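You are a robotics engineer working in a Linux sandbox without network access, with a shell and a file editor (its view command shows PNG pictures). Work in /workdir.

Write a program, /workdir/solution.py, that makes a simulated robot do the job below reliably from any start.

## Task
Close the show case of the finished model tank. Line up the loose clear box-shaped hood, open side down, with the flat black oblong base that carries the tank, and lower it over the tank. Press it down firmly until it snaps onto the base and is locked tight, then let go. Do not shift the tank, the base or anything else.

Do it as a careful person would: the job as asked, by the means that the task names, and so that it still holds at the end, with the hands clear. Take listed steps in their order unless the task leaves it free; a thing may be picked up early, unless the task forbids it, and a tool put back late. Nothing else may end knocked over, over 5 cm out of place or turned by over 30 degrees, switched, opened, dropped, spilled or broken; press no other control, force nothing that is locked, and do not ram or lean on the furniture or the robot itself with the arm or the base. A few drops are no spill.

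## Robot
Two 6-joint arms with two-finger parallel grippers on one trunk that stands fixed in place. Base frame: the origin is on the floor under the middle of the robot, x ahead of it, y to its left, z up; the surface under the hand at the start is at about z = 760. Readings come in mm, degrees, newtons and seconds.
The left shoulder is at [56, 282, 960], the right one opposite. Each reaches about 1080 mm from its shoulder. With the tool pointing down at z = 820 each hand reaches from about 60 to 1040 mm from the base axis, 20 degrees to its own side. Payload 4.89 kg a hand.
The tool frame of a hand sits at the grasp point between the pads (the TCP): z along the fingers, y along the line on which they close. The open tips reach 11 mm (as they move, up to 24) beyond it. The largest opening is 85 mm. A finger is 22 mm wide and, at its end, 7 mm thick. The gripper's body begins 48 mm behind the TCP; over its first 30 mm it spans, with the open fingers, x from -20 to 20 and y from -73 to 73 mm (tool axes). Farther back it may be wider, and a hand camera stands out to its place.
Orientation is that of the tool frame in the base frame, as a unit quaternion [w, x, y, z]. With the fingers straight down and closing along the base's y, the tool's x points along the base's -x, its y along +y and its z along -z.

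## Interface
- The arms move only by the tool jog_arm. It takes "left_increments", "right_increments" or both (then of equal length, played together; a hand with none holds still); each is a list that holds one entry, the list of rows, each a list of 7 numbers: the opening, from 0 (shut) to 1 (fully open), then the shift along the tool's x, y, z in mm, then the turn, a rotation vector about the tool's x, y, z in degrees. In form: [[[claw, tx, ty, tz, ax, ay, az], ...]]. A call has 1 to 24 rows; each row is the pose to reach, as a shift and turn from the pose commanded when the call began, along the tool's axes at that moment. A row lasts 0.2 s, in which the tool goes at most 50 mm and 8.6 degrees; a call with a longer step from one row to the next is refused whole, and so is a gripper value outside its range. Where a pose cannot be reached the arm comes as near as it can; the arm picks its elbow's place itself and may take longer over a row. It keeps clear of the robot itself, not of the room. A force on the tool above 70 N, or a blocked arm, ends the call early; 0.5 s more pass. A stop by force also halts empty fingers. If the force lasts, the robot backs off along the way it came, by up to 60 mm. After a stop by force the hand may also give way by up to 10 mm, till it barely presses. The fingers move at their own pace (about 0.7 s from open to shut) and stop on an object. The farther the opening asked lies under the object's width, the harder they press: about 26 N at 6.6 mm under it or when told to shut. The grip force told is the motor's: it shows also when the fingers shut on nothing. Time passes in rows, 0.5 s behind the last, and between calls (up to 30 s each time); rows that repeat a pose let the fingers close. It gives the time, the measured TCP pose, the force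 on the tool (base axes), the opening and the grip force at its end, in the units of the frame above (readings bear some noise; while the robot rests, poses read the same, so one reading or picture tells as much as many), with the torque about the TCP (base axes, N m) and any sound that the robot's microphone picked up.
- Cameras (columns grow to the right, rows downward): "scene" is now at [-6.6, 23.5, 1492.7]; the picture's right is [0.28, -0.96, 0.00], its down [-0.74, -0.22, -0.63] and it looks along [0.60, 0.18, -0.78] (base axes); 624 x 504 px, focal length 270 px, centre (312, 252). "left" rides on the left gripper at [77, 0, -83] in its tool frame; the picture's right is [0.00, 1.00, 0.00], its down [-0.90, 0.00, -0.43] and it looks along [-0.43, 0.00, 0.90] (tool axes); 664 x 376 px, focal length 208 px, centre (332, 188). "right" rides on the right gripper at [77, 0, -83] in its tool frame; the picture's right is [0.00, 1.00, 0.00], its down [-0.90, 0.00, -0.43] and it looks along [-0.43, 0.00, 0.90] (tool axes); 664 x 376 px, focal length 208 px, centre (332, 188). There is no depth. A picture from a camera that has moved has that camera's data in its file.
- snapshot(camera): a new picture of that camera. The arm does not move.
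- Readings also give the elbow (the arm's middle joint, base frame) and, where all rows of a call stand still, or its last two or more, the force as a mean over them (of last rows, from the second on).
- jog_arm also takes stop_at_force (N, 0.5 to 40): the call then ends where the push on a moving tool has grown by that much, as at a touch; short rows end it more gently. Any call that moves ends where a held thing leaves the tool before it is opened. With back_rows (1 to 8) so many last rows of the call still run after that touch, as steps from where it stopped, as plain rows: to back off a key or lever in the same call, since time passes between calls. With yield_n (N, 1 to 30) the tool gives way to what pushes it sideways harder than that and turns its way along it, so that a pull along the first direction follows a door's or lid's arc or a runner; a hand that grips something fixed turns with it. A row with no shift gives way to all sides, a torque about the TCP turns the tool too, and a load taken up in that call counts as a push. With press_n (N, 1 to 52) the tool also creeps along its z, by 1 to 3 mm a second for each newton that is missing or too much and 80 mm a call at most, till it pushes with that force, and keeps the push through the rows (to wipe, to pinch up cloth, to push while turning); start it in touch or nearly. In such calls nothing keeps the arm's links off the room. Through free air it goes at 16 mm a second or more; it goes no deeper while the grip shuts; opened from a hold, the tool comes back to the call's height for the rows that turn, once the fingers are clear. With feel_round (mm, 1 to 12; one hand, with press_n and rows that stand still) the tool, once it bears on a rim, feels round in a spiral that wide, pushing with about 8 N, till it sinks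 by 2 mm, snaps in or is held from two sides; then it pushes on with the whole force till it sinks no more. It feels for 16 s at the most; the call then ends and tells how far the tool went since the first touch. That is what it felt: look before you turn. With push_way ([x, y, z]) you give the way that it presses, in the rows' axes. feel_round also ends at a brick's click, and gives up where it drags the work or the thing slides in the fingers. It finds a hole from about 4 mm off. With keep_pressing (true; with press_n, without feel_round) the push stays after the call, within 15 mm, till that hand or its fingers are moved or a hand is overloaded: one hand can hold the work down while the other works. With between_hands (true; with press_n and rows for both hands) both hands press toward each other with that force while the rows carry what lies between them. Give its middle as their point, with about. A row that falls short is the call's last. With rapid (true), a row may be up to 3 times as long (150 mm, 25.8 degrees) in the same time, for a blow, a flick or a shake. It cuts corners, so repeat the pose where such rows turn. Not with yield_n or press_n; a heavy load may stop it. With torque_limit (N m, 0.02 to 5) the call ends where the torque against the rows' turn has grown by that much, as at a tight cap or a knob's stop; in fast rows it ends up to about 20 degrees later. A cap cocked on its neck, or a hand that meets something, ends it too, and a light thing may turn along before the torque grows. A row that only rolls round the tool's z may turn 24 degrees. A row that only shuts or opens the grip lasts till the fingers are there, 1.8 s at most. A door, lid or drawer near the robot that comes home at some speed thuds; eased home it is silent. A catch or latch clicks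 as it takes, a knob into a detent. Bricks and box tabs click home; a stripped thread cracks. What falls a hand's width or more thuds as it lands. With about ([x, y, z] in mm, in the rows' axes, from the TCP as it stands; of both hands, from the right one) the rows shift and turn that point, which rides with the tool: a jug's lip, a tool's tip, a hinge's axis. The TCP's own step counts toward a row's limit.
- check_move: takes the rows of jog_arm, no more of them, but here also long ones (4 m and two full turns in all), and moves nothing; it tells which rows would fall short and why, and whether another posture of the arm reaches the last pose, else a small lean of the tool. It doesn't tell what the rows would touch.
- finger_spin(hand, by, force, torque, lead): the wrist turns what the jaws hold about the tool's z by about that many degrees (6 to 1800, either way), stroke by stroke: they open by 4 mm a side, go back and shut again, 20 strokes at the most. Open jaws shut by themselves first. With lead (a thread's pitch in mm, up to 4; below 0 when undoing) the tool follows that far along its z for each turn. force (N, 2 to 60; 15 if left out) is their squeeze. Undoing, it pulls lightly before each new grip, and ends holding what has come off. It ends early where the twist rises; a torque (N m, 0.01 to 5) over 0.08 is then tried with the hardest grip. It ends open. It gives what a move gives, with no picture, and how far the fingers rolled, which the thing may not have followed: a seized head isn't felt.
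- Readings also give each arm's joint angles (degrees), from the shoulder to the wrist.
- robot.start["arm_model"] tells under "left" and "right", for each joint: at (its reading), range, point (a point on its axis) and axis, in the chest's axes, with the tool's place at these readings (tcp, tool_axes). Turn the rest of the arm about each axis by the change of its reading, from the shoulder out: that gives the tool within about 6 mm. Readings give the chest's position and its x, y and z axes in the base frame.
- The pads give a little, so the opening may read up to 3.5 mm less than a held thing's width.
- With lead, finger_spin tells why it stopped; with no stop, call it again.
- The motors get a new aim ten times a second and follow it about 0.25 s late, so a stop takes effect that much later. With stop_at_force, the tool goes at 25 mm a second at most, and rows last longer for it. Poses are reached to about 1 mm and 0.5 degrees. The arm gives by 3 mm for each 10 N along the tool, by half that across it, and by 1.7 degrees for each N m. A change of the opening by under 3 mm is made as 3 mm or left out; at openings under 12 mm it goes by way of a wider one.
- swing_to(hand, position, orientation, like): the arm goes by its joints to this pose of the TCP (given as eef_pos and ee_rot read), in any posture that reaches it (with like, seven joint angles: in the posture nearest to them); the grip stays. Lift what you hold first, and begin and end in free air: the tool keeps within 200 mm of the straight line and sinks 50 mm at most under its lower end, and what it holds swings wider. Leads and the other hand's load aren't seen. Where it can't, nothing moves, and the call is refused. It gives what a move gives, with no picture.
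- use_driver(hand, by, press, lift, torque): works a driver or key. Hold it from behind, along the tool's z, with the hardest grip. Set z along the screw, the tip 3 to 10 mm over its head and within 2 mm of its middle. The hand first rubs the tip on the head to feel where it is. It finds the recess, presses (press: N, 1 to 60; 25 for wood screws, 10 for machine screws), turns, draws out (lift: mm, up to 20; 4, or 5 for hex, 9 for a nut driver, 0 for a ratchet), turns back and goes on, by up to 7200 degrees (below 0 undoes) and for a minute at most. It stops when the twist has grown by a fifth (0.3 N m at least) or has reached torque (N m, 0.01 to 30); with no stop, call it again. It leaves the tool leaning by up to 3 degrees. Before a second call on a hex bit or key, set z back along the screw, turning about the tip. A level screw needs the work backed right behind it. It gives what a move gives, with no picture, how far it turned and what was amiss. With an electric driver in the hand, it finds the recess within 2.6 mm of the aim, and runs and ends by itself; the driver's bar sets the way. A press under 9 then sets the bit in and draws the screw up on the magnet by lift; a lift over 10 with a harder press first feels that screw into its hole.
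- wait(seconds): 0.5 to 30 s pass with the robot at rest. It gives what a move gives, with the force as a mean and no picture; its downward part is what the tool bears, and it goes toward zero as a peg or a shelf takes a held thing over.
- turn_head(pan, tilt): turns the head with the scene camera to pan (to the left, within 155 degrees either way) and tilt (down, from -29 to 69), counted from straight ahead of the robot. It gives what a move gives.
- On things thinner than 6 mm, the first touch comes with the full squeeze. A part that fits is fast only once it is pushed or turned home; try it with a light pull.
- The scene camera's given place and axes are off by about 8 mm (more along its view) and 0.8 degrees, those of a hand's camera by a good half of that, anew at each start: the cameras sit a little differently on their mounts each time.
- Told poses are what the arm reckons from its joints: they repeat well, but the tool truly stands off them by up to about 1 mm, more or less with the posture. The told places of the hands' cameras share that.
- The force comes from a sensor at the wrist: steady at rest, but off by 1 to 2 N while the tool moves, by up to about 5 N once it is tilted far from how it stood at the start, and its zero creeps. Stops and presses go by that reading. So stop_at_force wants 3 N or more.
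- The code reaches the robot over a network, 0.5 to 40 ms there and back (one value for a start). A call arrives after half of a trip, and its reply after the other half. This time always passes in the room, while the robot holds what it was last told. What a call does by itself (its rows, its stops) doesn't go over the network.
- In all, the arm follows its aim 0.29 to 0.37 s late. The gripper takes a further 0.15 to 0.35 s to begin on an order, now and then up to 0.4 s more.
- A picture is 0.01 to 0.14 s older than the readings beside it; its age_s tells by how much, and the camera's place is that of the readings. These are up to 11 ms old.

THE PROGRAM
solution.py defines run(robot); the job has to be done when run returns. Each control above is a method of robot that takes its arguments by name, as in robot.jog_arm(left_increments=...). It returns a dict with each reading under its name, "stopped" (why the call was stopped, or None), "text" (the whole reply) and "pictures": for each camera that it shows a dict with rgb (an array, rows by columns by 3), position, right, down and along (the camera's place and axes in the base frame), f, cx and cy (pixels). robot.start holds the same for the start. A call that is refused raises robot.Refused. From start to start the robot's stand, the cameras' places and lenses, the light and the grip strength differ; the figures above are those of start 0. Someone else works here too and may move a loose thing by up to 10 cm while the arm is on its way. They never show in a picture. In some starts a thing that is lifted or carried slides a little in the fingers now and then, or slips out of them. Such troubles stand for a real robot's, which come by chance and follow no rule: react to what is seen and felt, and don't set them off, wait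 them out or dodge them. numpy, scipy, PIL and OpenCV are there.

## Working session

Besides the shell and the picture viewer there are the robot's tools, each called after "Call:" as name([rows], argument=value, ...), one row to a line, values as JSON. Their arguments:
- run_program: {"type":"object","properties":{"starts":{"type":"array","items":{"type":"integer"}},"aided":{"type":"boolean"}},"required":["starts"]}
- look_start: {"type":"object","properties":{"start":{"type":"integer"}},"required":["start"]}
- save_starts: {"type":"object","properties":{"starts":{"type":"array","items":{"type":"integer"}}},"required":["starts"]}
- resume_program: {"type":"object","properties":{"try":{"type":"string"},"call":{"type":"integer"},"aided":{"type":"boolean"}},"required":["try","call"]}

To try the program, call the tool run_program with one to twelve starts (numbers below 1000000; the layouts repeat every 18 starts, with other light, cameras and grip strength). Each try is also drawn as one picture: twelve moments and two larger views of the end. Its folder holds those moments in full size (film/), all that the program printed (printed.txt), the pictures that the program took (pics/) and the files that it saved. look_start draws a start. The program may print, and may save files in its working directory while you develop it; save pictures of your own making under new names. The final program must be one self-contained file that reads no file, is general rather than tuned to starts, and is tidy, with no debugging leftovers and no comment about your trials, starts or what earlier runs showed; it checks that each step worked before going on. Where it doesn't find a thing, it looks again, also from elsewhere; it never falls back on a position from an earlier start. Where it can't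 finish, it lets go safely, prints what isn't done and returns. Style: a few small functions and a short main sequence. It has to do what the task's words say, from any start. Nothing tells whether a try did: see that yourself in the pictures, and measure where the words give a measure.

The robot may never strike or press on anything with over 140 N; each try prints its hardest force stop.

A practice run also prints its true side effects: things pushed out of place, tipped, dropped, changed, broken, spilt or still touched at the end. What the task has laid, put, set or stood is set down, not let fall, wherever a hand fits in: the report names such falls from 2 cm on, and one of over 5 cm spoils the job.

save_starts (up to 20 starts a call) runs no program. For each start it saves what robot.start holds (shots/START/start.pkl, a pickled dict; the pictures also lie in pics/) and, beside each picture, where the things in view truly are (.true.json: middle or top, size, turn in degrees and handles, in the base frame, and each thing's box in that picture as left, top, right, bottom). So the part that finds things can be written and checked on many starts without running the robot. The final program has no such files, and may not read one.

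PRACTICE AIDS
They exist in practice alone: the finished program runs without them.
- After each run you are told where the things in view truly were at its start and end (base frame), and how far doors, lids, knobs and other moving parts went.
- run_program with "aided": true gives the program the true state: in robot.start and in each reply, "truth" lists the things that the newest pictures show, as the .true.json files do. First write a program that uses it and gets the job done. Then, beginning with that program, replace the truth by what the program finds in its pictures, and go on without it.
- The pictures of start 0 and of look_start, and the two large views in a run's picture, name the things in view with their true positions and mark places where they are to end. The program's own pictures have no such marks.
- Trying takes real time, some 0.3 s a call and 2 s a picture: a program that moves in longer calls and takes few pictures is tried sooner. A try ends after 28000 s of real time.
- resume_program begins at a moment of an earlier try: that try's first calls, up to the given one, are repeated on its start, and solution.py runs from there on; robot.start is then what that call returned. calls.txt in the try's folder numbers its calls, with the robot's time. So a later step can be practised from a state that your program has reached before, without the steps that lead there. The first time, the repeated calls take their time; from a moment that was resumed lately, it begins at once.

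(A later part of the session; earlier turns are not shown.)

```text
press10 [879.7, 80.0, 776.0] [0.0, 0.0, 1.0, 0.001] [-3.7, 0.7, 10.2] [0.06, 0.08, 0.05] 69.2 3.1 {'stopped': None, 'time': 24.4}
press15 [879.7, 79.6, 776.6] [0.001, 0.001, 1.0, 0.0] [-4.0, -0.5, 15.0] [-0.04, 0.11, -0.05] 66.4 5.5 {'stopped': None, 'time': 26.2}
press20 [879.7, 79.7, 776.5] [0.001, 0.001, 1.0, 0.0] [-5.2, 0.2, 20.1] [-0.05, 0.18, -0.02] 67.2 7.1 {'stopped': None, 'time': 28.0}
press25 [879.7, 79.4, 776.3] [0.002, 0.001, 1.0, 0.001] [-6.8, 0.8, 24.9] [0.03, 0.25, -0.04] 67.5 10.0 {'stopped': None, 'time': 29.9}
press30 [879.7, 79.4, 776.1] [0.002, 0.001, 1.0, 0.001] [-8.4, 0.9, 29.9] [0.06, 0.25, -0.03] 68.3 11.8 {'stopped': None, 'time': 31.7}
press35 [880.6, 78.4, 774.7] [0.003, 0.003, 1.0, -0.002] [-7.6, 0.5, 37.7] [0.1, 0.27, -0.03] 70.0 18.1 {'stopped': None, 'time': 34.2}
time: 34.2
left_eef_pos: [880.6, 78.4, 774.7]
left_ee_rot: [0.003, 0.003, 1.0, -0.002]
left_ft_force: [-7.6, 0.5, 37.7]
left_mean force: [-7.54, 0.93, 33.2]
left_ft_torque: [0.1, 0.27, -0.03]
left_gripper_width: 70.0
left_finger_force: 18.1
left_joint angles: [13.9, 69.4, 0.0, 34.6, 104.4, 89.9, 13.6]
left_elbow: [444.1, 318.0, 1109.9]
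right_eef_pos: [598.7, -349.9, 1051.1]
right_ee_rot: [0.001, 0.0, 1.0, 0.0]
right_ft_force: [-0.8, 0.4, 0.2]
right_mean force: [-0.54, 0.37, -0.02]
right_ft_torque: [-0.06, -0.12, 0.0]
right_gripper_width: 85.1
right_finger_force: 0.0
right_joint angles: [-6.8, 6.3, 0.0, 97.0, 103.3, 90.0, -6.8]
right_elbow: [107.0, -419.1, 1382.2]
left joints allow a turn about the tool's z of: [180.0, -160.0]
chest position: [-1.0, -0.2, 959.9]
chest axes: [[1.0, 0.0, 0.0013], [0.0, 1.0, 0.0001], [-0.0013, -0.0001, 1.0]]
head pan, tilt: [9.5, 51.8]
    [('show case', [780.0, 80.0, 766.0], 90.0, 0), ('finished model tank', [765.0, 80.0, 783.0], 90.0, 0), ('show case hood', [620.0, -50.0, 786.0], 90.0, 0)]
open [881.2, 78.3, 777.3] [0.002, 0.002, 1.0, -0.001] [-0.2, -0.1, -0.4] [0.03, -0.03, 0.0] 84.8 0.0 {'stopped': None, 'time': 37.4}
    [('show case', [780.0, 80.0, 766.0], 90.0, 0), ('finished model tank', [765.0, 80.0, 783.0], 90.0, 0), ('show case hood', [620.0, -50.0, 786.0], 90.0, 0)]
up [879.8, 79.8, 831.6] [0.002, 0.002, 1.0, -0.001] [0.0, 0.3, -0.7] [-0.05, -0.03, 0.0] 84.8 0.0 {'stopped': None, 'time': 38.9}
    [('show case', [780.0, 80.0, 766.0], 90.0, 0), ('finished model tank', [765.0, 80.0, 783.0], 90.0, 0), ('show case hood', [620.0, -50.0, 786.0], 90.0, 0)]

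start 6: the program ran to its end; ended at 41 s after 28 calls; force stops 0; side effects: none; picture: runs/004_start6/film.png
truly, at the start (base frame, mm): show case middle [780.0, 130.0, 766.0], turned 90.0 degrees; dusting brush middle [638.0, 255.0, 765.0], turned 94.0 degrees; masking tape middle [505.0, 215.0, 772.0], turned 110.0 degrees; model turret middle [515.0, 333.0, 773.0], turned 91.0 degrees; model turret middle [515.0, 386.0, 773.0], turned 92.0 degrees; grey turret tray middle [515.0, 385.0, 768.0], turned 90.0 degrees; zero button middle [468.0, 110.0, 807.0], slid to -0.0 (shut 0.0, open 4.0); model turret middle [515.0, 438.0, 773.0], turned 92.0 degrees; count button middle [468.0, 75.0, 807.0], slid to -0.0 (shut 0.0, open 5.0); inspection stamp middle [490.0, -100.0, 794.0], turned 98.0 degrees; tally counter middle [473.0, 90.0, 782.0], turned 90.0 degrees; model tank hull middle [759.0, 360.0, 771.0], turned 88.0 degrees; ink pad middle [525.0, -200.0, 768.0], turned 90.0 degrees; nearly empty bag of model parts middle [775.0, 246.0, 765.0]; model turret middle [795.0, 130.0, 796.0], turned 90.0 degrees; finished model tank middle [765.0, 130.0, 783.0], turned 90.0 degrees
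truly, at the end (base frame, mm): show case middle [780.0, 130.0, 766.0], turned 90.0 degrees; model turret middle [795.0, 130.0, 796.0], turned 90.0 degrees; finished model tank middle [765.0, 130.0, 783.0], turned 90.0 degrees; bench scale tare button middle [848.0, -116.0, 779.0], slid to -0.0 (shut 0.0, open 2.0); nearly empty bag of model parts middle [775.0, 246.0, 765.0]; show case hood middle [620.0, 0.0, 786.0], turned 90.0 degrees; bench scale middle [765.0, -175.0, 769.0], turned 93.0 degrees; model tank hull middle [759.0, 360.0, 771.0], turned 88.0 degrees; dusting brush middle [638.0, 255.0, 765.0], turned 94.0 degrees; ink pad middle [525.0, -200.0, 768.0], turned 90.0 degrees; inspection stamp middle [490.0, -100.0, 794.0], turned 98.0 degrees; masking tape middle [505.0, 215.0, 772.0], turned 110.0 degrees; tally counter middle [473.0, 90.0, 782.0], turned 90.0 degrees; count button middle [468.0, 75.0, 807.0], slid to -0.0 (shut 0.0, open 5.0)
truly, parts that move: zero button slides from 0 (shut) to 4 (open) mm: -0 at the start, -0 to -0 on the way, -0 at the end; count button slides from 0 (shut) to 5 (open) mm: -0 at the start, -0 to -0 on the way, -0 at the end; bench scale tare button slides from 0 (shut) to 2 (open) mm: -0 at the start, -0 to -0 on the way, -0 at the end
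': None, 'time': 25.1}
press15 [880.1, 79.8, 776.5] [0.002, -0.001, 1.0, 0.001] [-4.4, 1.0, 14.5] [0.14, 0.11, 0.03] 70.7 4.8 {'stopped': None, 'time': 27.0}
press20 [880.4, 79.8, 778.8] [0.001, -0.001, 1.0, -0.001] [-1.2, 0.2, 4.6] [0.06, -0.01, 0.02] 62.3 1.7 {'stopped': 'stopped in row 6 (left hand): the held thing left the tool; the commanded pose is now the measured one', 'time': 28.6, 'stopped in row 6 (left hand)': 'the held thing left the tool; the commanded pose is now the measured one'}
press25 [880.7, 78.9, 775.5] [0.002, 0.0, 1.0, 0.0] [-5.7, 0.8, 22.6] [0.11, 0.18, 0.03] 73.0 9.6 {'stopped': None, 'time': 31.4}
press30 [880.6, 79.2, 771.0] [0.004, 0.0, 1.0, -0.001] [-7.4, 1.8, 28.8] [0.21, 0.32, 0.0] 82.5 16.1 {'stopped': None, 'time': 34.0}
press35 [880.9, 79.1, 768.0] [0.004, 0.0, 1.0, 0.0] [-9.3, 1.6, 35.2] [0.03, 0.21, 0.04] 88.2 15.4 {'stopped': None, 'time': 35.9}
time: 35.9
left_eef_pos: [880.9, 79.1, 768.0]
left_ee_rot: [0.004, 0.0, 1.0, 0.0]
left_ft_force: [-9.3, 1.6, 35.2]
left_mean force: [-8.39, 1.84, 32.02]
left_ft_torque: [0.03, 0.21, 0.04]
left_gripper_width: 88.2
left_finger_force: 15.4
left_joint angles: [13.9, 69.6, 0.0, 35.1, 105.2, 90.1, 13.9]
left_elbow: [444.8, 318.0, 1108.0]
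right_eef_pos: [598.7, -349.8, 1050.9]
right_ee_rot: [0.0, 0.0, 1.0, 0.0]
right_ft_force: [0.4, -0.2, 0.7]
right_mean force: [0.4, -0.3, 0.65]
right_ft_torque: [0.03, 0.06, -0.01]
right_gripper_width: 85.1
right_finger_force: 0.2
right_joint angles: [-6.8, 6.3, 0.0, 97.0, 103.3, 90.0, -6.8]
right_elbow: [106.9, -419.0, 1381.9]
left joints allow a turn about the tool's z of: [180.0, -160.0]
chest position: [-0.9, 0.1, 960.0]
chest axes: [[1.0, 0.0, 0.0012], [0.0, 1.0, 0.0001], [-0.0012, -0.0001, 1.0]]
head pan, tilt: [25.4, 33.0]
    [('show case', [780.0, 130.0, 766.0], 90.0, 0), ('finished model tank', [765.0, 130.0, 783.0], 90.0, 0), ('show case hood', [620.0, 0.0, 786.0], 90.0, 0)]
open [881.7, 79.3, 775.4] [0.003, 0.0, 1.0, -0.002] [0.0, 0.0, 0.6] [-0.01, -0.01, 0.0] 85.1 0.1 {'stopped': None, 'time': 39.2}
    [('show case', [780.0, 130.0, 766.0], 90.0, 0), ('finished model tank', [765.0, 130.0, 783.0], 90.0, 0), ('show case hood', [620.0, 0.0, 786.0], 90.0, 0)]
up [881.5, 80.3, 828.4] [0.003, 0.0, 1.0, -0.002] [-0.2, 0.2, -0.2] [-0.03, -0.05, 0.0] 85.1 0.1 {'stopped': None, 'time': 40.6}
    [('show case', [780.0, 130.0, 766.0], 90.0, 0), ('finished model tank', [765.0, 130.0, 783.0], 90.0, 0), ('show case hood', [620.0, 0.0, 786.0], 90.0, 0)]

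start 7: the program ran to its end; ended at 37 s after 28 calls; force stops 0; side effects: none; picture: runs/004_start7/film.png
truly, at the start (base frame, mm): show case middle [830.0, 80.0, 766.0], turned 90.0 degrees; inspection stamp middle [540.0, -150.0, 794.0], turned 98.0 degrees; show case hood middle [670.0, -50.0, 786.0], turned 90.0 degrees; ink pad middle [575.0, -250.0, 768.0], turned 90.0 degrees; bench scale middle [815.0, -225.0, 769.0], turned 93.0 degrees; model turret middle [565.0, 283.0, 773.0], turned 91.0 degrees; count button middle [518.0, 25.0, 807.0], slid to -0.0 (shut 0.0, open 5.0); masking tape middle [555.0, 165.0, 772.0], turned 110.0 degrees; model turret middle [565.0, 336.0, 773.0], turned 92.0 degrees; zero button middle [518.0, 60.0, 807.0], slid to -0.0 (shut 0.0, open 4.0); grey turret tray middle [565.0, 335.0, 768.0], turned 90.0 degrees; tally counter middle [523.0, 40.0, 782.0], turned 90.0 degrees; bench scale tare button middle [898.0, -166.0, 779.0], slid to -0.0 (shut 0.0, open 2.0); dusting brush middle [688.0, 205.0, 765.0], turned 94.0 degrees; model turret middle [565.0, 388.0, 773.0], turned 92.0 degrees; model turret middle [845.0, 80.0, 796.0], turned 90.0 degrees
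truly, at the end (base frame, mm): show case middle [831.0, 80.0, 766.0], turned 90.0 degrees; show case hood middle [832.0, 80.0, 796.0], turned 90.0 degrees; model turret middle [846.0, 80.0, 796.0], turned 90.0 degrees; finished model tank middle [816.0, 80.0, 783.0], turned 90.0 degrees; nearly empty bag of model parts middle [825.0, 196.0, 765.0]; dusting brush middle [688.0, 205.0, 765.0], turned 94.0 degrees; model tank hull middle [809.0, 310.0, 771.0], turned 88.0 degrees; bench scale tare button middle [898.0, -166.0, 779.0], slid to -0.0 (shut 0.0, open 2.0); ink pad middle [575.0, -250.0, 768.0], turned 90.0 degrees; model tank hull middle [814.0, 364.0, 771.0], turned 87.0 degrees; bench scale middle [815.0, -225.0, 769.0], turned 93.0 degrees; inspection stamp middle [540.0, -150.0, 794.0], turned 98.0 degrees; masking tape middle [555.0, 165.0, 772.0], turned 110.0 degrees; zero button middle [518.0, 60.0, 807.0], slid to -0.0 (shut 0.0, open 4.0); tally counter middle [523.0, 40.0, 782.0], turned 90.0 degrees; count button middle [518.0, 25.0, 807.0], slid to -0.0 (shut 0.0, open 5.0)
truly, parts that move: count button slides from 0 (shut) to 5 (open) mm: -0 at the start, -0 to -0 on the way, -0 at the end; zero button slides from 0 (shut) to 4 (open) mm: -0 at the start, -0 to -0 on the way, -0 at the end; bench scale tare button slides from 0 (shut) to 2 (open) mm: -0 at the start, -0 to -0 on the way, -0 at the end
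[-0.2, 0.3, 3.9] [-0.07, 0.1, 0.01] 78.8 41.7 {'stopped': None, 'time': 21.9}
press10 [880.6, 80.5, 808.7] [-0.002, 0.0, 1.0, -0.003] [-0.7, 0.5, 8.8] [-0.11, 0.21, -0.01] 78.8 42.1 {'stopped': None, 'time': 23.8}
press15 [879.7, 80.7, 805.5] [-0.008, -0.001, 1.0, -0.001] [-0.3, 0.1, 11.0] [0.07, 0.56, 0.01] 78.8 41.5 {'stopped': None, 'time': 25.6}
press20 [879.7, 80.7, 805.3] [-0.005, 0.0, 1.0, -0.001] [-1.0, 0.0, 18.6] [0.1, 0.56, -0.01] 78.8 41.9 {'stopped': None, 'time': 27.5}
press25 [880.1, 80.5, 805.1] [-0.003, 0.0, 1.0, -0.001] [-3.6, 1.1, 25.0] [0.1, 0.5, 0.0] 78.8 41.8 {'stopped': None, 'time': 29.4}
press30 [880.7, 80.3, 805.1] [0.001, 0.0, 1.0, -0.001] [-2.1, 0.6, 28.1] [0.11, 0.37, -0.05] 78.8 42.3 {'stopped': None, 'time': 31.3}
press35 [881.2, 80.1, 805.0] [0.004, 0.0, 1.0, -0.001] [-4.3, 1.3, 33.2] [0.11, 0.25, -0.03] 78.8 42.2 {'stopped': None, 'time': 33.2}
time: 33.2
left_eef_pos: [881.2, 80.1, 805.0]
left_ee_rot: [0.004, 0.0, 1.0, -0.001]
left_ft_force: [-4.3, 1.3, 33.2]
left_mean force: [-4.32, 1.18, 32.94]
left_ft_torque: [0.11, 0.25, -0.03]
left_gripper_width: 78.8
left_finger_force: 42.2
left_joint angles: [13.8, 67.7, 0.0, 33.5, 101.5, 90.0, 13.8]
left_elbow: [440.1, 319.1, 1121.0]
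right_eef_pos: [599.4, -350.0, 1050.5]
right_ee_rot: [0.0, 0.001, 1.0, 0.0]
right_ft_force: [-0.2, 0.1, 0.1]
right_mean force: [-0.13, 0.16, 0.01]
right_ft_torque: [-0.01, -0.02, 0.0]
right_gripper_width: 85.0
right_finger_force: 0.2
right_joint angles: [-6.8, 6.4, 0.0, 97.0, 103.3, 90.0, -6.8]
right_elbow: [108.1, -418.8, 1382.0]
left joints allow a turn about the tool's z of: [180.0, -160.0]
chest position: [-1.0, -0.1, 959.9]
chest axes: [[1.0, 0.0, 0.0011], [0.0, 1.0, 0.0001], [-0.0011, -0.0001, 1.0]]
head pan, tilt: [-16.3, 29.1]
    [('show case', [830.0, 80.0, 766.0], 90.0, 0), ('show case hood', [831.0, 80.0, 796.0], 90.0, 1), ('finished model tank', [815.0, 80.0, 783.0], 90.0, 0)]
open [881.6, 80.0, 805.7] [0.004, 0.0, 1.0, -0.001] [0.0, -0.1, -0.5] [0.0, -0.01, -0.01] 85.0 0.2 {'stopped': None, 'time': 35.8}
    [('show case', [831.0, 80.0, 766.0], 90.0, 0), ('show case hood', [832.0, 80.0, 796.0], 90.0, 1), ('finished model tank', [816.0, 80.0, 783.0], 90.0, 0)]
up [880.3, 80.4, 864.5] [-0.001, 0.0, 1.0, 0.0] [0.4, -0.4, -0.6] [0.05, 0.05, -0.03] 85.0 0.2 {'stopped': None, 'time': 37.3}
    [('show case', [831.0, 80.0, 766.0], 90.0, 0), ('show case hood', [832.0, 80.0, 796.0], 90.0, 1), ('finished model tank', [816.0, 80.0, 783.0], 90.0, 0)]

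start 8: the program ran to its end; ended at 40 s after 28 calls; force stops 0; side effects: none; picture: runs/004_start8/film.png
truly, at the start (base frame, mm): show case middle [880.0, 80.0, 766.0], turned 90.0 degrees; model turret middle [615.0, 283.0, 773.0], turned 91.0 degrees; model turret middle [615.0, 336.0, 773.0], turned 92.0 degrees; grey turret tray middle [615.0, 335.0, 768.0], turned 90.0 degrees; model turret middle [615.0, 388.0, 773.0], turned 92.0 degrees; masking tape middle [605.0, 165.0, 772.0], turned 110.0 degrees; zero button middle [568.0, 60.0, 807.0], slid to -0.0 (shut 0.0, open 4.0); dusting brush middle [738.0, 205.0, 765.0], turned 94.0 degrees; count button middle [568.0, 25.0, 807.0], slid to -0.0 (shut 0.0, open 5.0); inspection stamp middle [590.0, -150.0, 794.0], turned 98.0 degrees; tally counter middle [573.0, 40.0, 782.0], turned 90.0 degrees; ink pad middle [625.0, -250.0, 768.0], turned 90.0 degrees; model tank hull middle [859.0, 310.0, 771.0], turned 88.0 degrees; model tank hull middle [864.0, 364.0, 771.0], turned 87.0 degrees; show case hood middle [720.0, -50.0, 786.0], turned 90.0 degrees; nearly empty bag of model parts middle [875.0, 196.0, 765.0]
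truly, at the end (base frame, mm): show case middle [882.0, 86.0, 766.0], turned 90.0 degrees; model turret middle [898.0, 85.0, 796.0], turned 90.0 degrees; finished model tank middle [867.0, 85.0, 783.0], turned 90.0 degrees; show case hood middle [779.0, 27.0, 805.0], turned 71.0 degrees; nearly empty bag of model parts middle [875.0, 196.0, 765.0]; dusting brush middle [738.0, 205.0, 765.0], turned 94.0 degrees; model tank hull middle [859.0, 310.0, 771.0], turned 88.0 degrees; bench scale tare button middle [948.0, -166.0, 779.0], slid to -0.0 (shut 0.0, open 2.0); model tank hull middle [864.0, 364.0, 771.0], turned 87.0 degrees; masking tape middle [605.0, 165.0, 772.0], turned 110.0 degrees; ink pad middle [625.0, -250.0, 768.0], turned 90.0 degrees; bench scale middle [865.0, -225.0, 769.0], turned 93.0 degrees; zero button middle [568.0, 60.0, 807.0], slid to -0.0 (shut 0.0, open 4.0); tally counter middle [573.0, 40.0, 782.0], turned 90.0 degrees; count button middle [568.0, 25.0, 807.0], slid to -0.0 (shut 0.0, open 5.0); inspection stamp middle [590.0, -150.0, 794.0], turned 98.0 degrees
truly, parts that move: zero button slides from 0 (shut) to 4 (open) mm: -0 at the start, -0 to -0 on the way, -0 at the end; count button slides from 0 (shut) to 5 (open) mm: -0 at the start, -0 to -0 on the way, -0 at the end; bench scale tare button slides from 0 (shut) to 2 (open) mm: -0 at the start, -0 to -0 on the way, -0 at the end
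, 0.0] [-0.3, -0.2, 1.2] [0.01, -0.05, 0.01] 68.5 0.3 {'stopped': None, 'time': 22.1}
press10 [880.0, 80.3, 787.9] [0.001, 0.0, 1.0, 0.002] [-1.1, -0.2, 7.1] [0.07, 0.04, 0.01] 70.4 2.1 {'stopped': None, 'time': 24.7}
press15 [880.0, 79.9, 789.2] [0.002, 0.0, 1.0, 0.002] [0.2, 0.2, 14.6] [0.06, 0.14, 0.01] 67.2 5.5 {'stopped': None, 'time': 27.5}
press20 [880.5, 78.8, 785.7] [0.003, -0.001, 1.0, 0.013] [-1.4, -0.7, 21.9] [0.91, 0.13, -0.01] 72.8 16.0 {'stopped': None, 'time': 30.2}
press25 [880.8, 79.4, 784.5] [0.003, -0.001, 1.0, 0.015] [-2.3, 0.0, 24.5] [1.03, 0.12, -0.01] 73.9 18.5 {'stopped': None, 'time': 32.1}
press30 [880.8, 80.3, 784.0] [0.003, -0.001, 1.0, 0.01] [-4.3, 1.3, 30.4] [0.7, 0.12, -0.01] 75.5 20.8 {'stopped': None, 'time': 33.9}
press35 [880.7, 81.7, 782.4] [0.003, 0.0, 1.0, 0.003] [-7.5, 5.7, 33.6] [0.21, 0.31, -0.04] 78.4 19.8 {'stopped': None, 'time': 35.8}
time: 35.8
left_eef_pos: [880.7, 81.7, 782.4]
left_ee_rot: [0.003, 0.0, 1.0, 0.003]
left_ft_force: [-7.5, 5.7, 33.6]
left_mean force: [-7.09, 4.22, 33.31]
left_ft_torque: [0.21, 0.31, -0.04]
left_gripper_width: 78.4
left_finger_force: 19.8
left_joint angles: [13.8, 68.8, 0.0, 34.5, 103.6, 90.3, 13.9]
left_elbow: [443.1, 319.2, 1113.8]
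right_eef_pos: [598.7, -349.7, 1050.3]
right_ee_rot: [0.0, 0.002, 1.0, 0.0]
right_ft_force: [-0.1, 0.1, -0.1]
right_mean force: [-0.18, 0.06, -0.12]
right_ft_torque: [-0.02, -0.03, 0.01]
right_gripper_width: 85.1
right_finger_force: 0.1
right_joint angles: [-6.9, 6.3, 0.0, 97.1, 103.3, 90.0, -6.7]
right_elbow: [107.0, -418.9, 1381.9]
left joints allow a turn about the tool's z of: [180.0, -160.0]
chest position: [-0.9, 0.1, 960.0]
chest axes: [[1.0, 0.0, 0.0012], [0.0, 1.0, 0.0], [-0.0012, 0.0, 1.0]]
head pan, tilt: [0.5, 52.9]
    [('show case', [881.0, 80.0, 766.0], 89.0, 0), ('finished model tank', [866.0, 78.0, 783.0], 89.0, 0), ('show case hood', [778.0, 25.0, 805.0], 70.0, 73)]
open [881.6, 80.3, 789.2] [0.003, -0.001, 1.0, 0.015] [0.0, 0.0, -0.1] [0.0, 0.0, 0.0] 85.1 0.0 {'stopped': None, 'time': 39.1}
    [('show case', [882.0, 86.0, 766.0], 90.0, 0), ('finished model tank', [867.0, 85.0, 783.0], 90.0, 0), ('show case hood', [779.0, 27.0, 805.0], 71.0, 74)]
up [880.6, 80.4, 842.3] [0.0, -0.001, 1.0, -0.001] [-0.3, -0.2, -0.7] [0.02, -0.03, 0.01] 85.1 0.1 {'stopped': None, 'time': 40.4}
    [('show case', [882.0, 86.0, 766.0], 90.0, 0), ('finished model tank', [867.0, 85.0, 783.0], 90.0, 0), ('show case hood', [779.0, 27.0, 805.0], 71.0, 74)]

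start 9: the program ran to its end; ended at 43 s after 28 calls; force stops 0; side effects: none; picture: runs/004_start9/film.png
truly, at the start (base frame, mm): show case middle [780.0, 80.0, 766.0], turned 90.0 degrees; bench scale middle [765.0, -225.0, 769.0], turned 93.0 degrees; show case hood middle [620.0, -50.0, 786.0], turned 90.0 degrees; ink pad middle [525.0, -250.0, 768.0], turned 90.0 degrees; model tank hull middle [764.0, 364.0, 771.0], turned 87.0 degrees; bench scale tare button middle [848.0, -166.0, 779.0], slid to -0.0 (shut 0.0, open 2.0); model tank hull middle [759.0, 310.0, 771.0], turned 88.0 degrees; inspection stamp middle [490.0, -150.0, 794.0], turned 98.0 degrees; model tank hull middle [754.0, 499.0, 771.0], turned 85.0 degrees; dusting brush middle [638.0, 205.0, 765.0], turned 94.0 degrees; grey turret tray middle [515.0, 335.0, 768.0], turned 90.0 degrees; foil snippet middle [684.0, 542.0, 760.0], its own corners [[692.0, 533.0, 760.0], [694.0, 549.0, 760.0], [676.0, 551.0, 760.0], [674.0, 535.0, 760.0]], 100% lying open; model turret middle [515.0, 388.0, 773.0], turned 92.0 degrees; model turret middle [515.0, 336.0, 773.0], turned 92.0 degrees; foil offcut middle [642.0, 548.0, 760.0], its own corners [[670.0, 509.0, 760.0], [661.0, 593.0, 760.0], [617.0, 589.0, 760.0], [615.0, 503.0, 760.0]], 100% lying open; foil snippet middle [685.0, 562.0, 760.0], its own corners [[695.0, 558.0, 760.0], [693.0, 570.0, 760.0], [675.0, 566.0, 760.0], [677.0, 554.0, 760.0]], 100% lying open
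truly, at the end (base frame, mm): show case middle [780.0, 80.0, 766.0], turned 90.0 degrees; model turret middle [795.0, 80.0, 796.0], turned 90.0 degrees; finished model tank middle [765.0, 80.0, 783.0], turned 90.0 degrees; nearly empty bag of model parts middle [775.0, 196.0, 765.0]; model tank hull middle [759.0, 310.0, 771.0], turned 88.0 degrees; dusting brush middle [638.0, 205.0, 765.0], turned 94.0 degrees; show case hood middle [620.0, -50.0, 786.0], turned 90.0 degrees; ink pad middle [525.0, -250.0, 768.0], turned 90.0 degrees; model tank hull middle [764.0, 364.0, 771.0], turned 87.0 degrees; bench scale middle [765.0, -225.0, 769.0], turned 93.0 degrees; inspection stamp middle [490.0, -150.0, 794.0], turned 98.0 degrees; masking tape middle [505.0, 165.0, 772.0], turned 110.0 degrees; tally counter middle [473.0, 40.0, 782.0], turned 90.0 degrees; zero button middle [468.0, 60.0, 807.0], slid to -0.0 (shut 0.0, open 4.0); count button middle [468.0, 25.0, 807.0], slid to -0.0 (shut 0.0, open 5.0); model turret middle [515.0, 283.0, 773.0], turned 91.0 degrees
truly, parts that move: bench scale tare button slides from 0 (shut) to 2 (open) mm: -0 at the start, -0 to -0 on the way, -0 at the end; count button slides from 0 (shut) to 5 (open) mm: -0 at the start, -0 to -0 on the way, -0 at the end; zero button slides from 0 (shut) to 4 (open) mm: -0 at the start, -0 to -0 on the way, -0 at the end
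.0, 0.0] [-0.1, -0.2, 0.6] [0.02, -0.03, 0.02] 68.4 0.1 {'stopped': None, 'time': 23.6}
press10 [880.2, 80.0, 776.5] [0.001, 0.0, 1.0, 0.001] [-3.2, 0.8, 9.0] [0.03, 0.04, 0.02] 68.8 2.5 {'stopped': None, 'time': 25.5}
press15 [880.5, 80.1, 776.5] [0.003, 0.0, 1.0, 0.001] [-0.1, 1.5, 13.2] [0.04, 0.14, 0.02] 68.4 4.7 {'stopped': None, 'time': 28.2}
press20 [880.7, 79.5, 776.8] [0.002, 0.001, 1.0, 0.0] [-1.7, 0.8, 17.5] [0.02, 0.17, 0.0] 66.8 6.4 {'stopped': None, 'time': 30.8}
press25 [881.0, 79.7, 775.5] [0.004, 0.001, 1.0, 0.0] [-4.2, 2.1, 28.4] [0.22, 0.33, 0.0] 69.7 12.7 {'stopped': None, 'time': 33.7}
press30 [881.3, 80.2, 759.7] [0.003, 0.0, 1.0, -0.001] [-0.3, 0.6, 12.5] [0.0, 0.1, 0.03] 76.0 6.2 {'stopped': None, 'time': 36.3}
press35 [882.4, 79.3, 745.6] [0.006, 0.002, 1.0, -0.003] [0.7, -5.2, 24.3] [0.92, 0.14, -0.3] 88.0 4.3 {'stopped': None, 'time': 38.2}
time: 38.2
left_eef_pos: [882.4, 79.3, 745.6]
left_ee_rot: [0.006, 0.002, 1.0, -0.003]
left_ft_force: [0.7, -5.2, 24.3]
left_mean force: [-1.19, 0.83, 21.28]
left_ft_torque: [0.92, 0.14, -0.3]
left_gripper_width: 88.0
left_finger_force: 4.3
left_joint angles: [13.8, 71.0, 0.0, 35.7, 107.4, 89.7, 13.6]
left_elbow: [449.0, 318.0, 1098.0]
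right_eef_pos: [599.0, -350.1, 1050.7]
right_ee_rot: [0.0, 0.0, 1.0, 0.0]
right_ft_force: [-0.3, 0.1, -0.3]
right_mean force: [-0.32, 0.08, -0.02]
right_ft_torque: [-0.01, -0.04, -0.02]
right_gripper_width: 85.1
right_finger_force: 0.0
right_joint angles: [-6.8, 6.3, 0.0, 97.0, 103.3, 90.0, -6.9]
right_elbow: [106.9, -418.9, 1382.0]
left joints allow a turn about the tool's z of: [180.0, -160.0]
chest position: [-0.6, -0.0, 959.9]
chest axes: [[1.0, 0.0, 0.0009], [0.0, 1.0, 0.0001], [-0.0009, -0.0001, 1.0]]
head pan, tilt: [-10.1, 41.9]
    [('show case', [780.0, 80.0, 766.0], 90.0, 0), ('finished model tank', [765.0, 80.0, 783.0], 90.0, 0), ('show case hood', [620.0, -50.0, 786.0], 90.0, 0)]
open [883.6, 77.8, 755.0] [0.007, 0.001, 1.0, -0.001] [-1.5, -1.8, 12.3] [0.06, 0.13, 0.01] 88.0 0.0 {'stopped': None, 'time': 41.5}
    [('show case', [780.0, 80.0, 766.0], 90.0, 0), ('finished model tank', [765.0, 80.0, 783.0], 90.0, 0), ('show case hood', [620.0, -50.0, 786.0], 90.0, 0)]
up [880.9, 79.5, 807.7] [0.001, 0.001, 1.0, 0.001] [0.2, 0.0, 0.1] [-0.02, 0.01, -0.02] 85.1 0.2 {'stopped': None, 'time': 43.1}
    [('show case', [780.0, 80.0, 766.0], 90.0, 0), ('finished model tank', [765.0, 80.0, 783.0], 90.0, 0), ('show case hood', [620.0, -50.0, 786.0], 90.0, 0)]

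start 10: the program ran to its end; ended at 45 s after 28 calls; force stops 0; side effects: none; picture: runs/004_start10/film.png
truly, at the start (base frame, mm): show case middle [780.0, 130.0, 766.0], turned 90.0 degrees; ink pad middle [525.0, -200.0, 768.0], turned 90.0 degrees; bench scale middle [765.0, -175.0, 769.0], turned 93.0 degrees; inspection stamp middle [490.0, -100.0, 794.0], turned 98.0 degrees; model tank hull middle [759.0, 360.0, 771.0], turned 88.0 degrees; dusting brush middle [638.0, 255.0, 765.0], turned 94.0 degrees; model tank hull middle [764.0, 414.0, 771.0], turned 87.0 degrees; show case hood middle [620.0, 0.0, 786.0], turned 90.0 degrees; nearly empty bag of model parts middle [775.0, 246.0, 765.0]; bench scale tare button middle [848.0, -116.0, 779.0], slid to -0.0 (shut 0.0, open 2.0); model turret middle [795.0, 130.0, 796.0], turned 90.0 degrees; grey turret tray middle [515.0, 385.0, 768.0], turned 90.0 degrees; model turret middle [515.0, 333.0, 773.0], turned 91.0 degrees; model turret middle [515.0, 386.0, 773.0], turned 92.0 degrees; finished model tank middle [765.0, 130.0, 783.0], turned 90.0 degrees; masking tape middle [505.0, 215.0, 772.0], turned 110.0 degrees
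truly, at the end (base frame, mm): show case middle [780.0, 130.0, 766.0], turned 90.0 degrees; model turret middle [795.0, 130.0, 796.0], turned 90.0 degrees; finished model tank middle [765.0, 130.0, 783.0], turned 90.0 degrees; bench scale tare button middle [848.0, -116.0, 779.0], slid to -0.0 (shut 0.0, open 2.0); nearly empty bag of model parts middle [775.0, 246.0, 765.0]; show case hood middle [620.0, 0.0, 786.0], turned 90.0 degrees; bench scale middle [765.0, -175.0, 769.0], turned 93.0 degrees; model tank hull middle [759.0, 360.0, 771.0], turned 88.0 degrees; dusting brush middle [638.0, 255.0, 765.0], turned 94.0 degrees; ink pad middle [525.0, -200.0, 768.0], turned 90.0 degrees; inspection stamp middle [490.0, -100.0, 794.0], turned 98.0 degrees; masking tape middle [505.0, 215.0, 772.0], turned 110.0 degrees; tally counter middle [473.0, 90.0, 782.0], turned 90.0 degrees; count button middle [468.0, 75.0, 807.0], slid to -0.0 (shut 0.0, open 5.0)
truly, parts that move: bench scale tare button slides from 0 (shut) to 2 (open) mm: -0 at the start, -0 to -0 on the way, -0 at the end; count button slides from 0 (shut) to 5 (open) mm: -0 at the start, -0 to -0 on the way, -0 at the end; zero button slides from 0 (shut) to 4 (open) mm: -0 at the start, -0 to -0 on the way, -0 at the end
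ped': None, 'time': 25.5}
press15 [880.3, 79.9, 777.2] [0.001, 0.0, 1.0, -0.001] [-1.9, 0.8, 17.0] [0.03, 0.06, -0.01] 66.0 5.7 {'stopped': None, 'time': 28.1}
press20 [880.5, 79.4, 777.5] [0.003, 0.0, 1.0, 0.0] [-2.4, -0.5, 23.0] [-0.03, 0.25, 0.01] 65.5 9.4 {'stopped': None, 'time': 31.4}
press25 [880.8, 79.6, 776.5] [-0.001, 0.0, 1.0, 0.0] [0.5, 0.1, 0.0] [-0.01, 0.06, 0.0] 68.8 0.0 {'stopped': 'stopped in row 6 (left hand): the held thing left the tool; the commanded pose is now the measured one', 'time': 34.4, 'stopped in row 6 (left hand)': 'the held thing left the tool; the commanded pose is now the measured one'}
press30 [881.6, 78.5, 774.1] [0.004, 0.001, 1.0, 0.0] [-6.8, 1.0, 25.7] [0.07, 0.32, 0.02] 74.8 12.2 {'stopped': None, 'time': 37.5}
press35 [881.7, 78.8, 775.4] [0.003, 0.001, 1.0, -0.001] [-7.0, 2.0, 33.2] [0.17, 0.33, 0.01] 71.2 14.6 {'stopped': None, 'time': 40.9}
time: 40.9
left_eef_pos: [881.7, 78.8, 775.4]
left_ee_rot: [0.003, 0.001, 1.0, -0.001]
left_ft_force: [-7.0, 2.0, 33.2]
left_mean force: [-7.61, 1.03, 32.05]
left_ft_torque: [0.17, 0.33, 0.01]
left_gripper_width: 71.2
left_finger_force: 14.6
left_joint angles: [13.9, 69.5, 0.0, 34.2, 104.0, 90.0, 13.8]
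left_elbow: [445.1, 318.0, 1108.9]
right_eef_pos: [598.9, -350.1, 1050.6]
right_ee_rot: [0.0, 0.0, 1.0, 0.0]
right_ft_force: [0.5, 0.0, 0.1]
right_mean force: [0.31, -0.19, -0.03]
right_ft_torque: [-0.01, 0.07, -0.01]
right_gripper_width: 85.2
right_finger_force: 0.1
right_joint angles: [-6.9, 6.3, 0.0, 97.1, 103.3, 90.0, -6.8]
right_elbow: [107.0, -419.0, 1382.2]
left joints allow a turn about the tool's z of: [180.0, -160.0]
chest position: [-1.0, -0.2, 960.0]
chest axes: [[1.0, 0.0, 0.001], [0.0, 1.0, 0.0001], [-0.001, -0.0001, 1.0]]
head pan, tilt: [-10.4, 53.3]
    [('show case', [780.0, 130.0, 766.0], 90.0, 0), ('finished model tank', [765.0, 130.0, 783.0], 90.0, 0), ('show case hood', [620.0, 0.0, 786.0], 90.0, 0)]
open [882.1, 78.5, 777.0] [0.0, 0.001, 1.0, 0.0] [0.0, 0.1, 0.1] [-0.01, 0.0, 0.0] 85.2 0.0 {'stopped': None, 'time': 43.9}
    [('show case', [780.0, 130.0, 766.0], 90.0, 0), ('finished model tank', [765.0, 130.0, 783.0], 90.0, 0), ('show case hood', [620.0, 0.0, 786.0], 90.0, 0)]
up [881.6, 79.5, 835.7] [0.0, 0.001, 1.0, 0.0] [0.2, 0.1, -0.2] [-0.02, 0.01, 0.0] 85.2 0.1 {'stopped': None, 'time': 45.4}
    [('show case', [780.0, 130.0, 766.0], 90.0, 0), ('finished model tank', [765.0, 130.0, 783.0], 90.0, 0), ('show case hood', [620.0, 0.0, 786.0], 90.0, 0)]

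start 11: the program ran to its end; ended at 38 s after 28 calls; force stops 0; side effects: none; picture: runs/004_start11/film.png
truly, at the start (base frame, mm): show case middle [830.0, 80.0, 766.0], turned 90.0 degrees; inspection stamp middle [540.0, -150.0, 794.0], turned 98.0 degrees; ink pad middle [575.0, -250.0, 768.0], turned 90.0 degrees; dusting brush middle [688.0, 205.0, 765.0], turned 94.0 degrees; masking tape middle [555.0, 165.0, 772.0], turned 110.0 degrees; model turret middle [565.0, 283.0, 773.0], turned 91.0 degrees; model turret middle [565.0, 336.0, 773.0], turned 92.0 degrees; grey turret tray middle [565.0, 335.0, 768.0], turned 90.0 degrees; zero button middle [518.0, 60.0, 807.0], slid to -0.0 (shut 0.0, open 4.0); show case hood middle [670.0, -50.0, 786.0], turned 90.0 degrees; model turret middle [565.0, 388.0, 773.0], turned 92.0 degrees; count button middle [518.0, 25.0, 807.0], slid to -0.0 (shut 0.0, open 5.0); model tank hull middle [809.0, 310.0, 771.0], turned 88.0 degrees; tally counter middle [523.0, 40.0, 782.0], turned 90.0 degrees; model turret middle [845.0, 80.0, 796.0], turned 90.0 degrees; nearly empty bag of model parts middle [825.0, 196.0, 765.0]
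truly, at the end (base frame, mm): show case middle [831.0, 80.0, 766.0], turned 90.0 degrees; show case hood middle [831.0, 80.0, 794.0], turned 90.0 degrees; model turret middle [846.0, 79.0, 796.0], turned 90.0 degrees; finished model tank middle [816.0, 79.0, 783.0], turned 90.0 degrees; nearly empty bag of model parts middle [825.0, 196.0, 765.0]; dusting brush middle [688.0, 205.0, 765.0], turned 94.0 degrees; model tank hull middle [809.0, 310.0, 771.0], turned 88.0 degrees; bench scale tare button middle [898.0, -166.0, 779.0], slid to -0.0 (shut 0.0, open 2.0); ink pad middle [575.0, -250.0, 768.0], turned 90.0 degrees; model tank hull middle [814.0, 364.0, 771.0], turned 87.0 degrees; bench scale middle [815.0, -225.0, 769.0], turned 93.0 degrees; inspection stamp middle [540.0, -150.0, 794.0], turned 98.0 degrees; masking tape middle [555.0, 165.0, 772.0], turned 110.0 degrees; zero button middle [518.0, 60.0, 807.0], slid to -0.0 (shut 0.0, open 4.0); tally counter middle [523.0, 40.0, 782.0], turned 90.0 degrees; count button middle [518.0, 25.0, 807.0], slid to -0.0 (shut 0.0, open 5.0)
truly, parts that move: zero button slides from 0 (shut) to 4 (open) mm: -0 at the start, -0 to -0 on the way, -0 at the end; count button slides from 0 (shut) to 5 (open) mm: -0 at the start, -0 to -0 on the way, -0 at the end; bench scale tare button slides from 0 (shut) to 2 (open) mm: -0 at the start, -0 to -0 on the way, -0 at the end
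78.8 30.3 {'stopped': None, 'time': 21.8}
press10 [880.8, 79.5, 809.3] [-0.002, 0.001, 1.0, -0.003] [-0.6, 0.7, 9.1] [-0.11, 0.19, -0.03] 78.8 30.5 {'stopped': None, 'time': 23.7}
press15 [880.1, 79.6, 805.3] [0.001, 0.001, 1.0, -0.001] [-1.6, 0.6, 9.7] [-0.01, 0.03, 0.0] 78.8 30.7 {'stopped': None, 'time': 25.6, 'heard': 'snap'}
press20 [880.4, 79.6, 805.2] [0.0, 0.001, 1.0, -0.001] [-1.3, -1.0, 18.0] [0.03, 0.19, 0.02] 78.8 30.6 {'stopped': None, 'time': 27.5}
press25 [880.6, 79.6, 805.0] [0.002, 0.001, 1.0, -0.001] [-3.0, -0.2, 23.1] [-0.01, 0.16, 0.01] 78.8 30.1 {'stopped': None, 'time': 29.4}
press30 [881.2, 79.6, 802.9] [0.005, 0.001, 1.0, -0.001] [-3.0, 0.5, 27.7] [0.02, -0.01, 0.01] 78.8 30.8 {'stopped': None, 'time': 31.2}
press35 [881.7, 79.5, 794.8] [0.006, 0.001, 1.0, -0.001] [-0.8, 0.8, 27.9] [0.05, -0.01, 0.01] 78.8 30.9 {'stopped': None, 'time': 33.1}
time: 33.1
left_eef_pos: [881.7, 79.5, 794.8]
left_ee_rot: [0.006, 0.001, 1.0, -0.001]
left_ft_force: [-0.8, 0.8, 27.9]
left_mean force: [-1.37, 0.73, 27.75]
left_ft_torque: [0.05, -0.01, 0.01]
left_gripper_width: 78.8
left_finger_force: 30.9
left_joint angles: [13.8, 68.0, 0.0, 34.3, 103.0, 90.0, 13.8]
left_elbow: [441.0, 318.9, 1119.0]
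right_eef_pos: [599.0, -350.4, 1050.5]
right_ee_rot: [0.001, 0.0, 1.0, -0.001]
right_ft_force: [-0.2, -0.1, -0.1]
right_mean force: [-0.19, 0.02, -0.06]
right_ft_torque: [0.01, -0.02, 0.0]
right_gripper_width: 85.2
right_finger_force: 0.0
right_joint angles: [-6.8, 6.2, 0.0, 97.2, 103.4, 90.1, -6.8]
right_elbow: [106.0, -419.0, 1383.0]
left joints allow a turn about the tool's z of: [180.0, -160.0]
chest position: [-0.8, -0.2, 960.1]
chest axes: [[1.0, 0.0, 0.0008], [0.0, 1.0, 0.0001], [-0.0008, -0.0001, 1.0]]
head pan, tilt: [15.2, 47.9]
    [('show case', [831.0, 80.0, 766.0], 90.0, 0), ('show case hood', [831.0, 80.0, 794.0], 90.0, 0), ('finished model tank', [816.0, 79.0, 783.0], 90.0, 0)]
open [882.2, 79.5, 795.2] [0.009, 0.001, 1.0, -0.001] [0.1, 0.3, 0.2] [-0.03, 0.01, 0.01] 85.2 0.0 {'stopped': None, 'time': 36.3}
    [('show case', [831.0, 80.0, 766.0], 90.0, 0), ('show case hood', [831.0, 80.0, 794.0], 90.0, 0), ('finished model tank', [816.0, 79.0, 783.0], 90.0, 0)]
up [880.8, 79.9, 857.7] [-0.001, 0.001, 1.0, 0.001] [0.1, 0.1, -0.3] [-0.01, 0.01, -0.01] 85.2 0.2 {'stopped': None, 'time': 37.8}
    [('show case', [831.0, 80.0, 766.0], 90.0, 0), ('show case hood', [831.0, 80.0, 794.0], 90.0, 0), ('finished model tank', [816.0, 79.0, 783.0], 90.0, 0)]

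start 12: the program ran to its end; ended at 39 s after 28 calls; force stops 0; side effects: none; picture: runs/004_start12/film.png
truly, at the start (base frame, mm): show case middle [780.0, 80.0, 766.0], turned 90.0 degrees; inspection stamp middle [490.0, -150.0, 794.0], turned 98.0 degrees; show case hood middle [620.0, -50.0, 786.0], turned 90.0 degrees; ink pad middle [525.0, -250.0, 768.0], turned 90.0 degrees; count button middle [468.0, 25.0, 807.0], slid to -0.0 (shut 0.0, open 5.0); model turret middle [515.0, 283.0, 773.0], turned 91.0 degrees; model turret middle [515.0, 336.0, 773.0], turned 92.0 degrees; bench scale middle [765.0, -225.0, 769.0], turned 93.0 degrees; grey turret tray middle [515.0, 335.0, 768.0], turned 90.0 degrees; model turret middle [515.0, 388.0, 773.0], turned 92.0 degrees; dusting brush middle [638.0, 205.0, 765.0], turned 94.0 degrees; zero button middle [468.0, 60.0, 807.0], slid to -0.0 (shut 0.0, open 4.0); tally counter middle [473.0, 40.0, 782.0], turned 90.0 degrees; masking tape middle [505.0, 165.0, 772.0], turned 110.0 degrees; model tank hull middle [759.0, 310.0, 771.0], turned 88.0 degrees; model tank hull middle [764.0, 364.0, 771.0], turned 87.0 degrees
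truly, at the end (base frame, mm): show case middle [780.0, 80.0, 766.0], turned 90.0 degrees; model turret middle [795.0, 80.0, 796.0], turned 90.0 degrees; finished model tank middle [765.0, 80.0, 783.0], turned 90.0 degrees; nearly empty bag of model parts middle [775.0, 196.0, 765.0]; model tank hull middle [759.0, 310.0, 771.0], turned 88.0 degrees; dusting brush middle [638.0, 205.0, 765.0], turned 94.0 degrees; show case hood middle [620.0, -50.0, 786.0], turned 90.0 degrees; ink pad middle [525.0, -250.0, 768.0], turned 90.0 degrees; model tank hull middle [764.0, 364.0, 771.0], turned 87.0 degrees; bench scale middle [765.0, -225.0, 769.0], turned 93.0 degrees; inspection stamp middle [490.0, -150.0, 794.0], turned 98.0 degrees; masking tape middle [505.0, 165.0, 772.0], turned 110.0 degrees; tally counter middle [473.0, 40.0, 782.0], turned 90.0 degrees; zero button middle [468.0, 60.0, 807.0], slid to -0.0 (shut 0.0, open 4.0); count button middle [468.0, 25.0, 807.0], slid to -0.0 (shut 0.0, open 5.0); model turret middle [515.0, 283.0, 773.0], turned 91.0 degrees
truly, parts that move: count button slides from 0 (shut) to 5 (open) mm: -0 at the start, -0 to -0 on the way, -0 at the end; zero button slides from 0 (shut) to 4 (open) mm: -0 at the start, -0 to -0 on the way, -0 at the end; bench scale tare button slides from 0 (shut) to 2 (open) mm: -0 at the start, -0 to -0 on the way, -0 at the end
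time': 25.4}
press15 [881.0, 80.3, 777.6] [0.001, 0.0, 1.0, 0.0] [0.6, -0.1, 1.1] [-0.06, -0.05, 0.0] 64.0 0.6 {'stopped': 'stopped in row 1 (left hand): the held thing left the tool; the commanded pose is now the measured one', 'time': 26.1, 'stopped in row 1 (left hand)': 'the held thing left the tool; the commanded pose is now the measured one'}
press20 [881.2, 79.3, 777.8] [0.003, 0.0, 1.0, 0.0] [-4.4, -0.2, 22.4] [-0.07, 0.38, 0.0] 63.4 10.3 {'stopped': None, 'time': 28.5}
press25 [881.2, 79.9, 773.0] [0.003, 0.0, 1.0, -0.002] [-4.8, 1.3, 20.4] [-0.05, 0.19, 0.05] 75.9 10.1 {'stopped': None, 'time': 30.9}
press30 [881.3, 79.2, 775.2] [0.003, 0.0, 1.0, 0.001] [-9.5, 1.1, 29.9] [0.03, 0.2, 0.04] 71.0 13.4 {'stopped': None, 'time': 32.8}
press35 [881.1, 79.2, 774.5] [0.003, 0.0, 1.0, 0.001] [-10.6, 1.4, 34.6] [0.05, 0.27, 0.04] 71.9 16.8 {'stopped': None, 'time': 34.6}
time: 34.6
left_eef_pos: [881.1, 79.2, 774.5]
left_ee_rot: [0.003, 0.0, 1.0, 0.001]
left_ft_force: [-10.6, 1.4, 34.6]
left_mean force: [-10.49, 1.38, 33.77]
left_ft_torque: [0.05, 0.27, 0.04]
left_gripper_width: 71.9
left_finger_force: 16.8
left_joint angles: [13.9, 69.5, 0.0, 34.4, 104.1, 90.2, 13.9]
left_elbow: [445.0, 318.0, 1108.9]
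right_eef_pos: [598.6, -349.8, 1050.7]
right_ee_rot: [0.001, 0.0, 1.0, 0.0]
right_ft_force: [0.5, 0.4, 0.5]
right_mean force: [0.5, 0.67, 0.35]
right_ft_torque: [-0.05, 0.06, 0.02]
right_gripper_width: 85.1
right_finger_force: 0.1
right_joint angles: [-6.9, 6.2, 0.0, 97.1, 103.3, 90.0, -6.8]
right_elbow: [106.0, -418.9, 1383.0]
left joints allow a turn about the tool's z of: [180.0, -160.0]
chest position: [-1.2, -0.1, 960.1]
chest axes: [[1.0, 0.0, 0.0012], [0.0, 1.0, 0.0001], [-0.0012, -0.0001, 1.0]]
head pan, tilt: [-11.6, 57.1]
    [('show case', [780.0, 80.0, 766.0], 90.0, 0), ('finished model tank', [765.0, 80.0, 783.0], 90.0, 0), ('show case hood', [620.0, -50.0, 786.0], 90.0, 0)]
open [882.1, 79.0, 776.7] [-0.001, 0.0, 1.0, 0.002] [-0.8, -0.2, -0.2] [0.03, -0.14, -0.01] 85.1 0.1 {'stopped': None, 'time': 37.6}
    [('show case', [780.0, 80.0, 766.0], 90.0, 0), ('finished model tank', [765.0, 80.0, 783.0], 90.0, 0), ('show case hood', [620.0, -50.0, 786.0], 90.0, 0)]
up [880.9, 80.2, 833.9] [0.004, 0.0, 1.0, 0.001] [-0.1, -0.2, -0.4] [0.03, -0.02, -0.01] 84.8 0.1 {'stopped': None, 'time': 39.0}
    [('show case', [780.0, 80.0, 766.0], 90.0, 0), ('finished model tank', [765.0, 80.0, 783.0], 90.0, 0), ('show case hood', [620.0, -50.0, 786.0], 90.0, 0)]
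```

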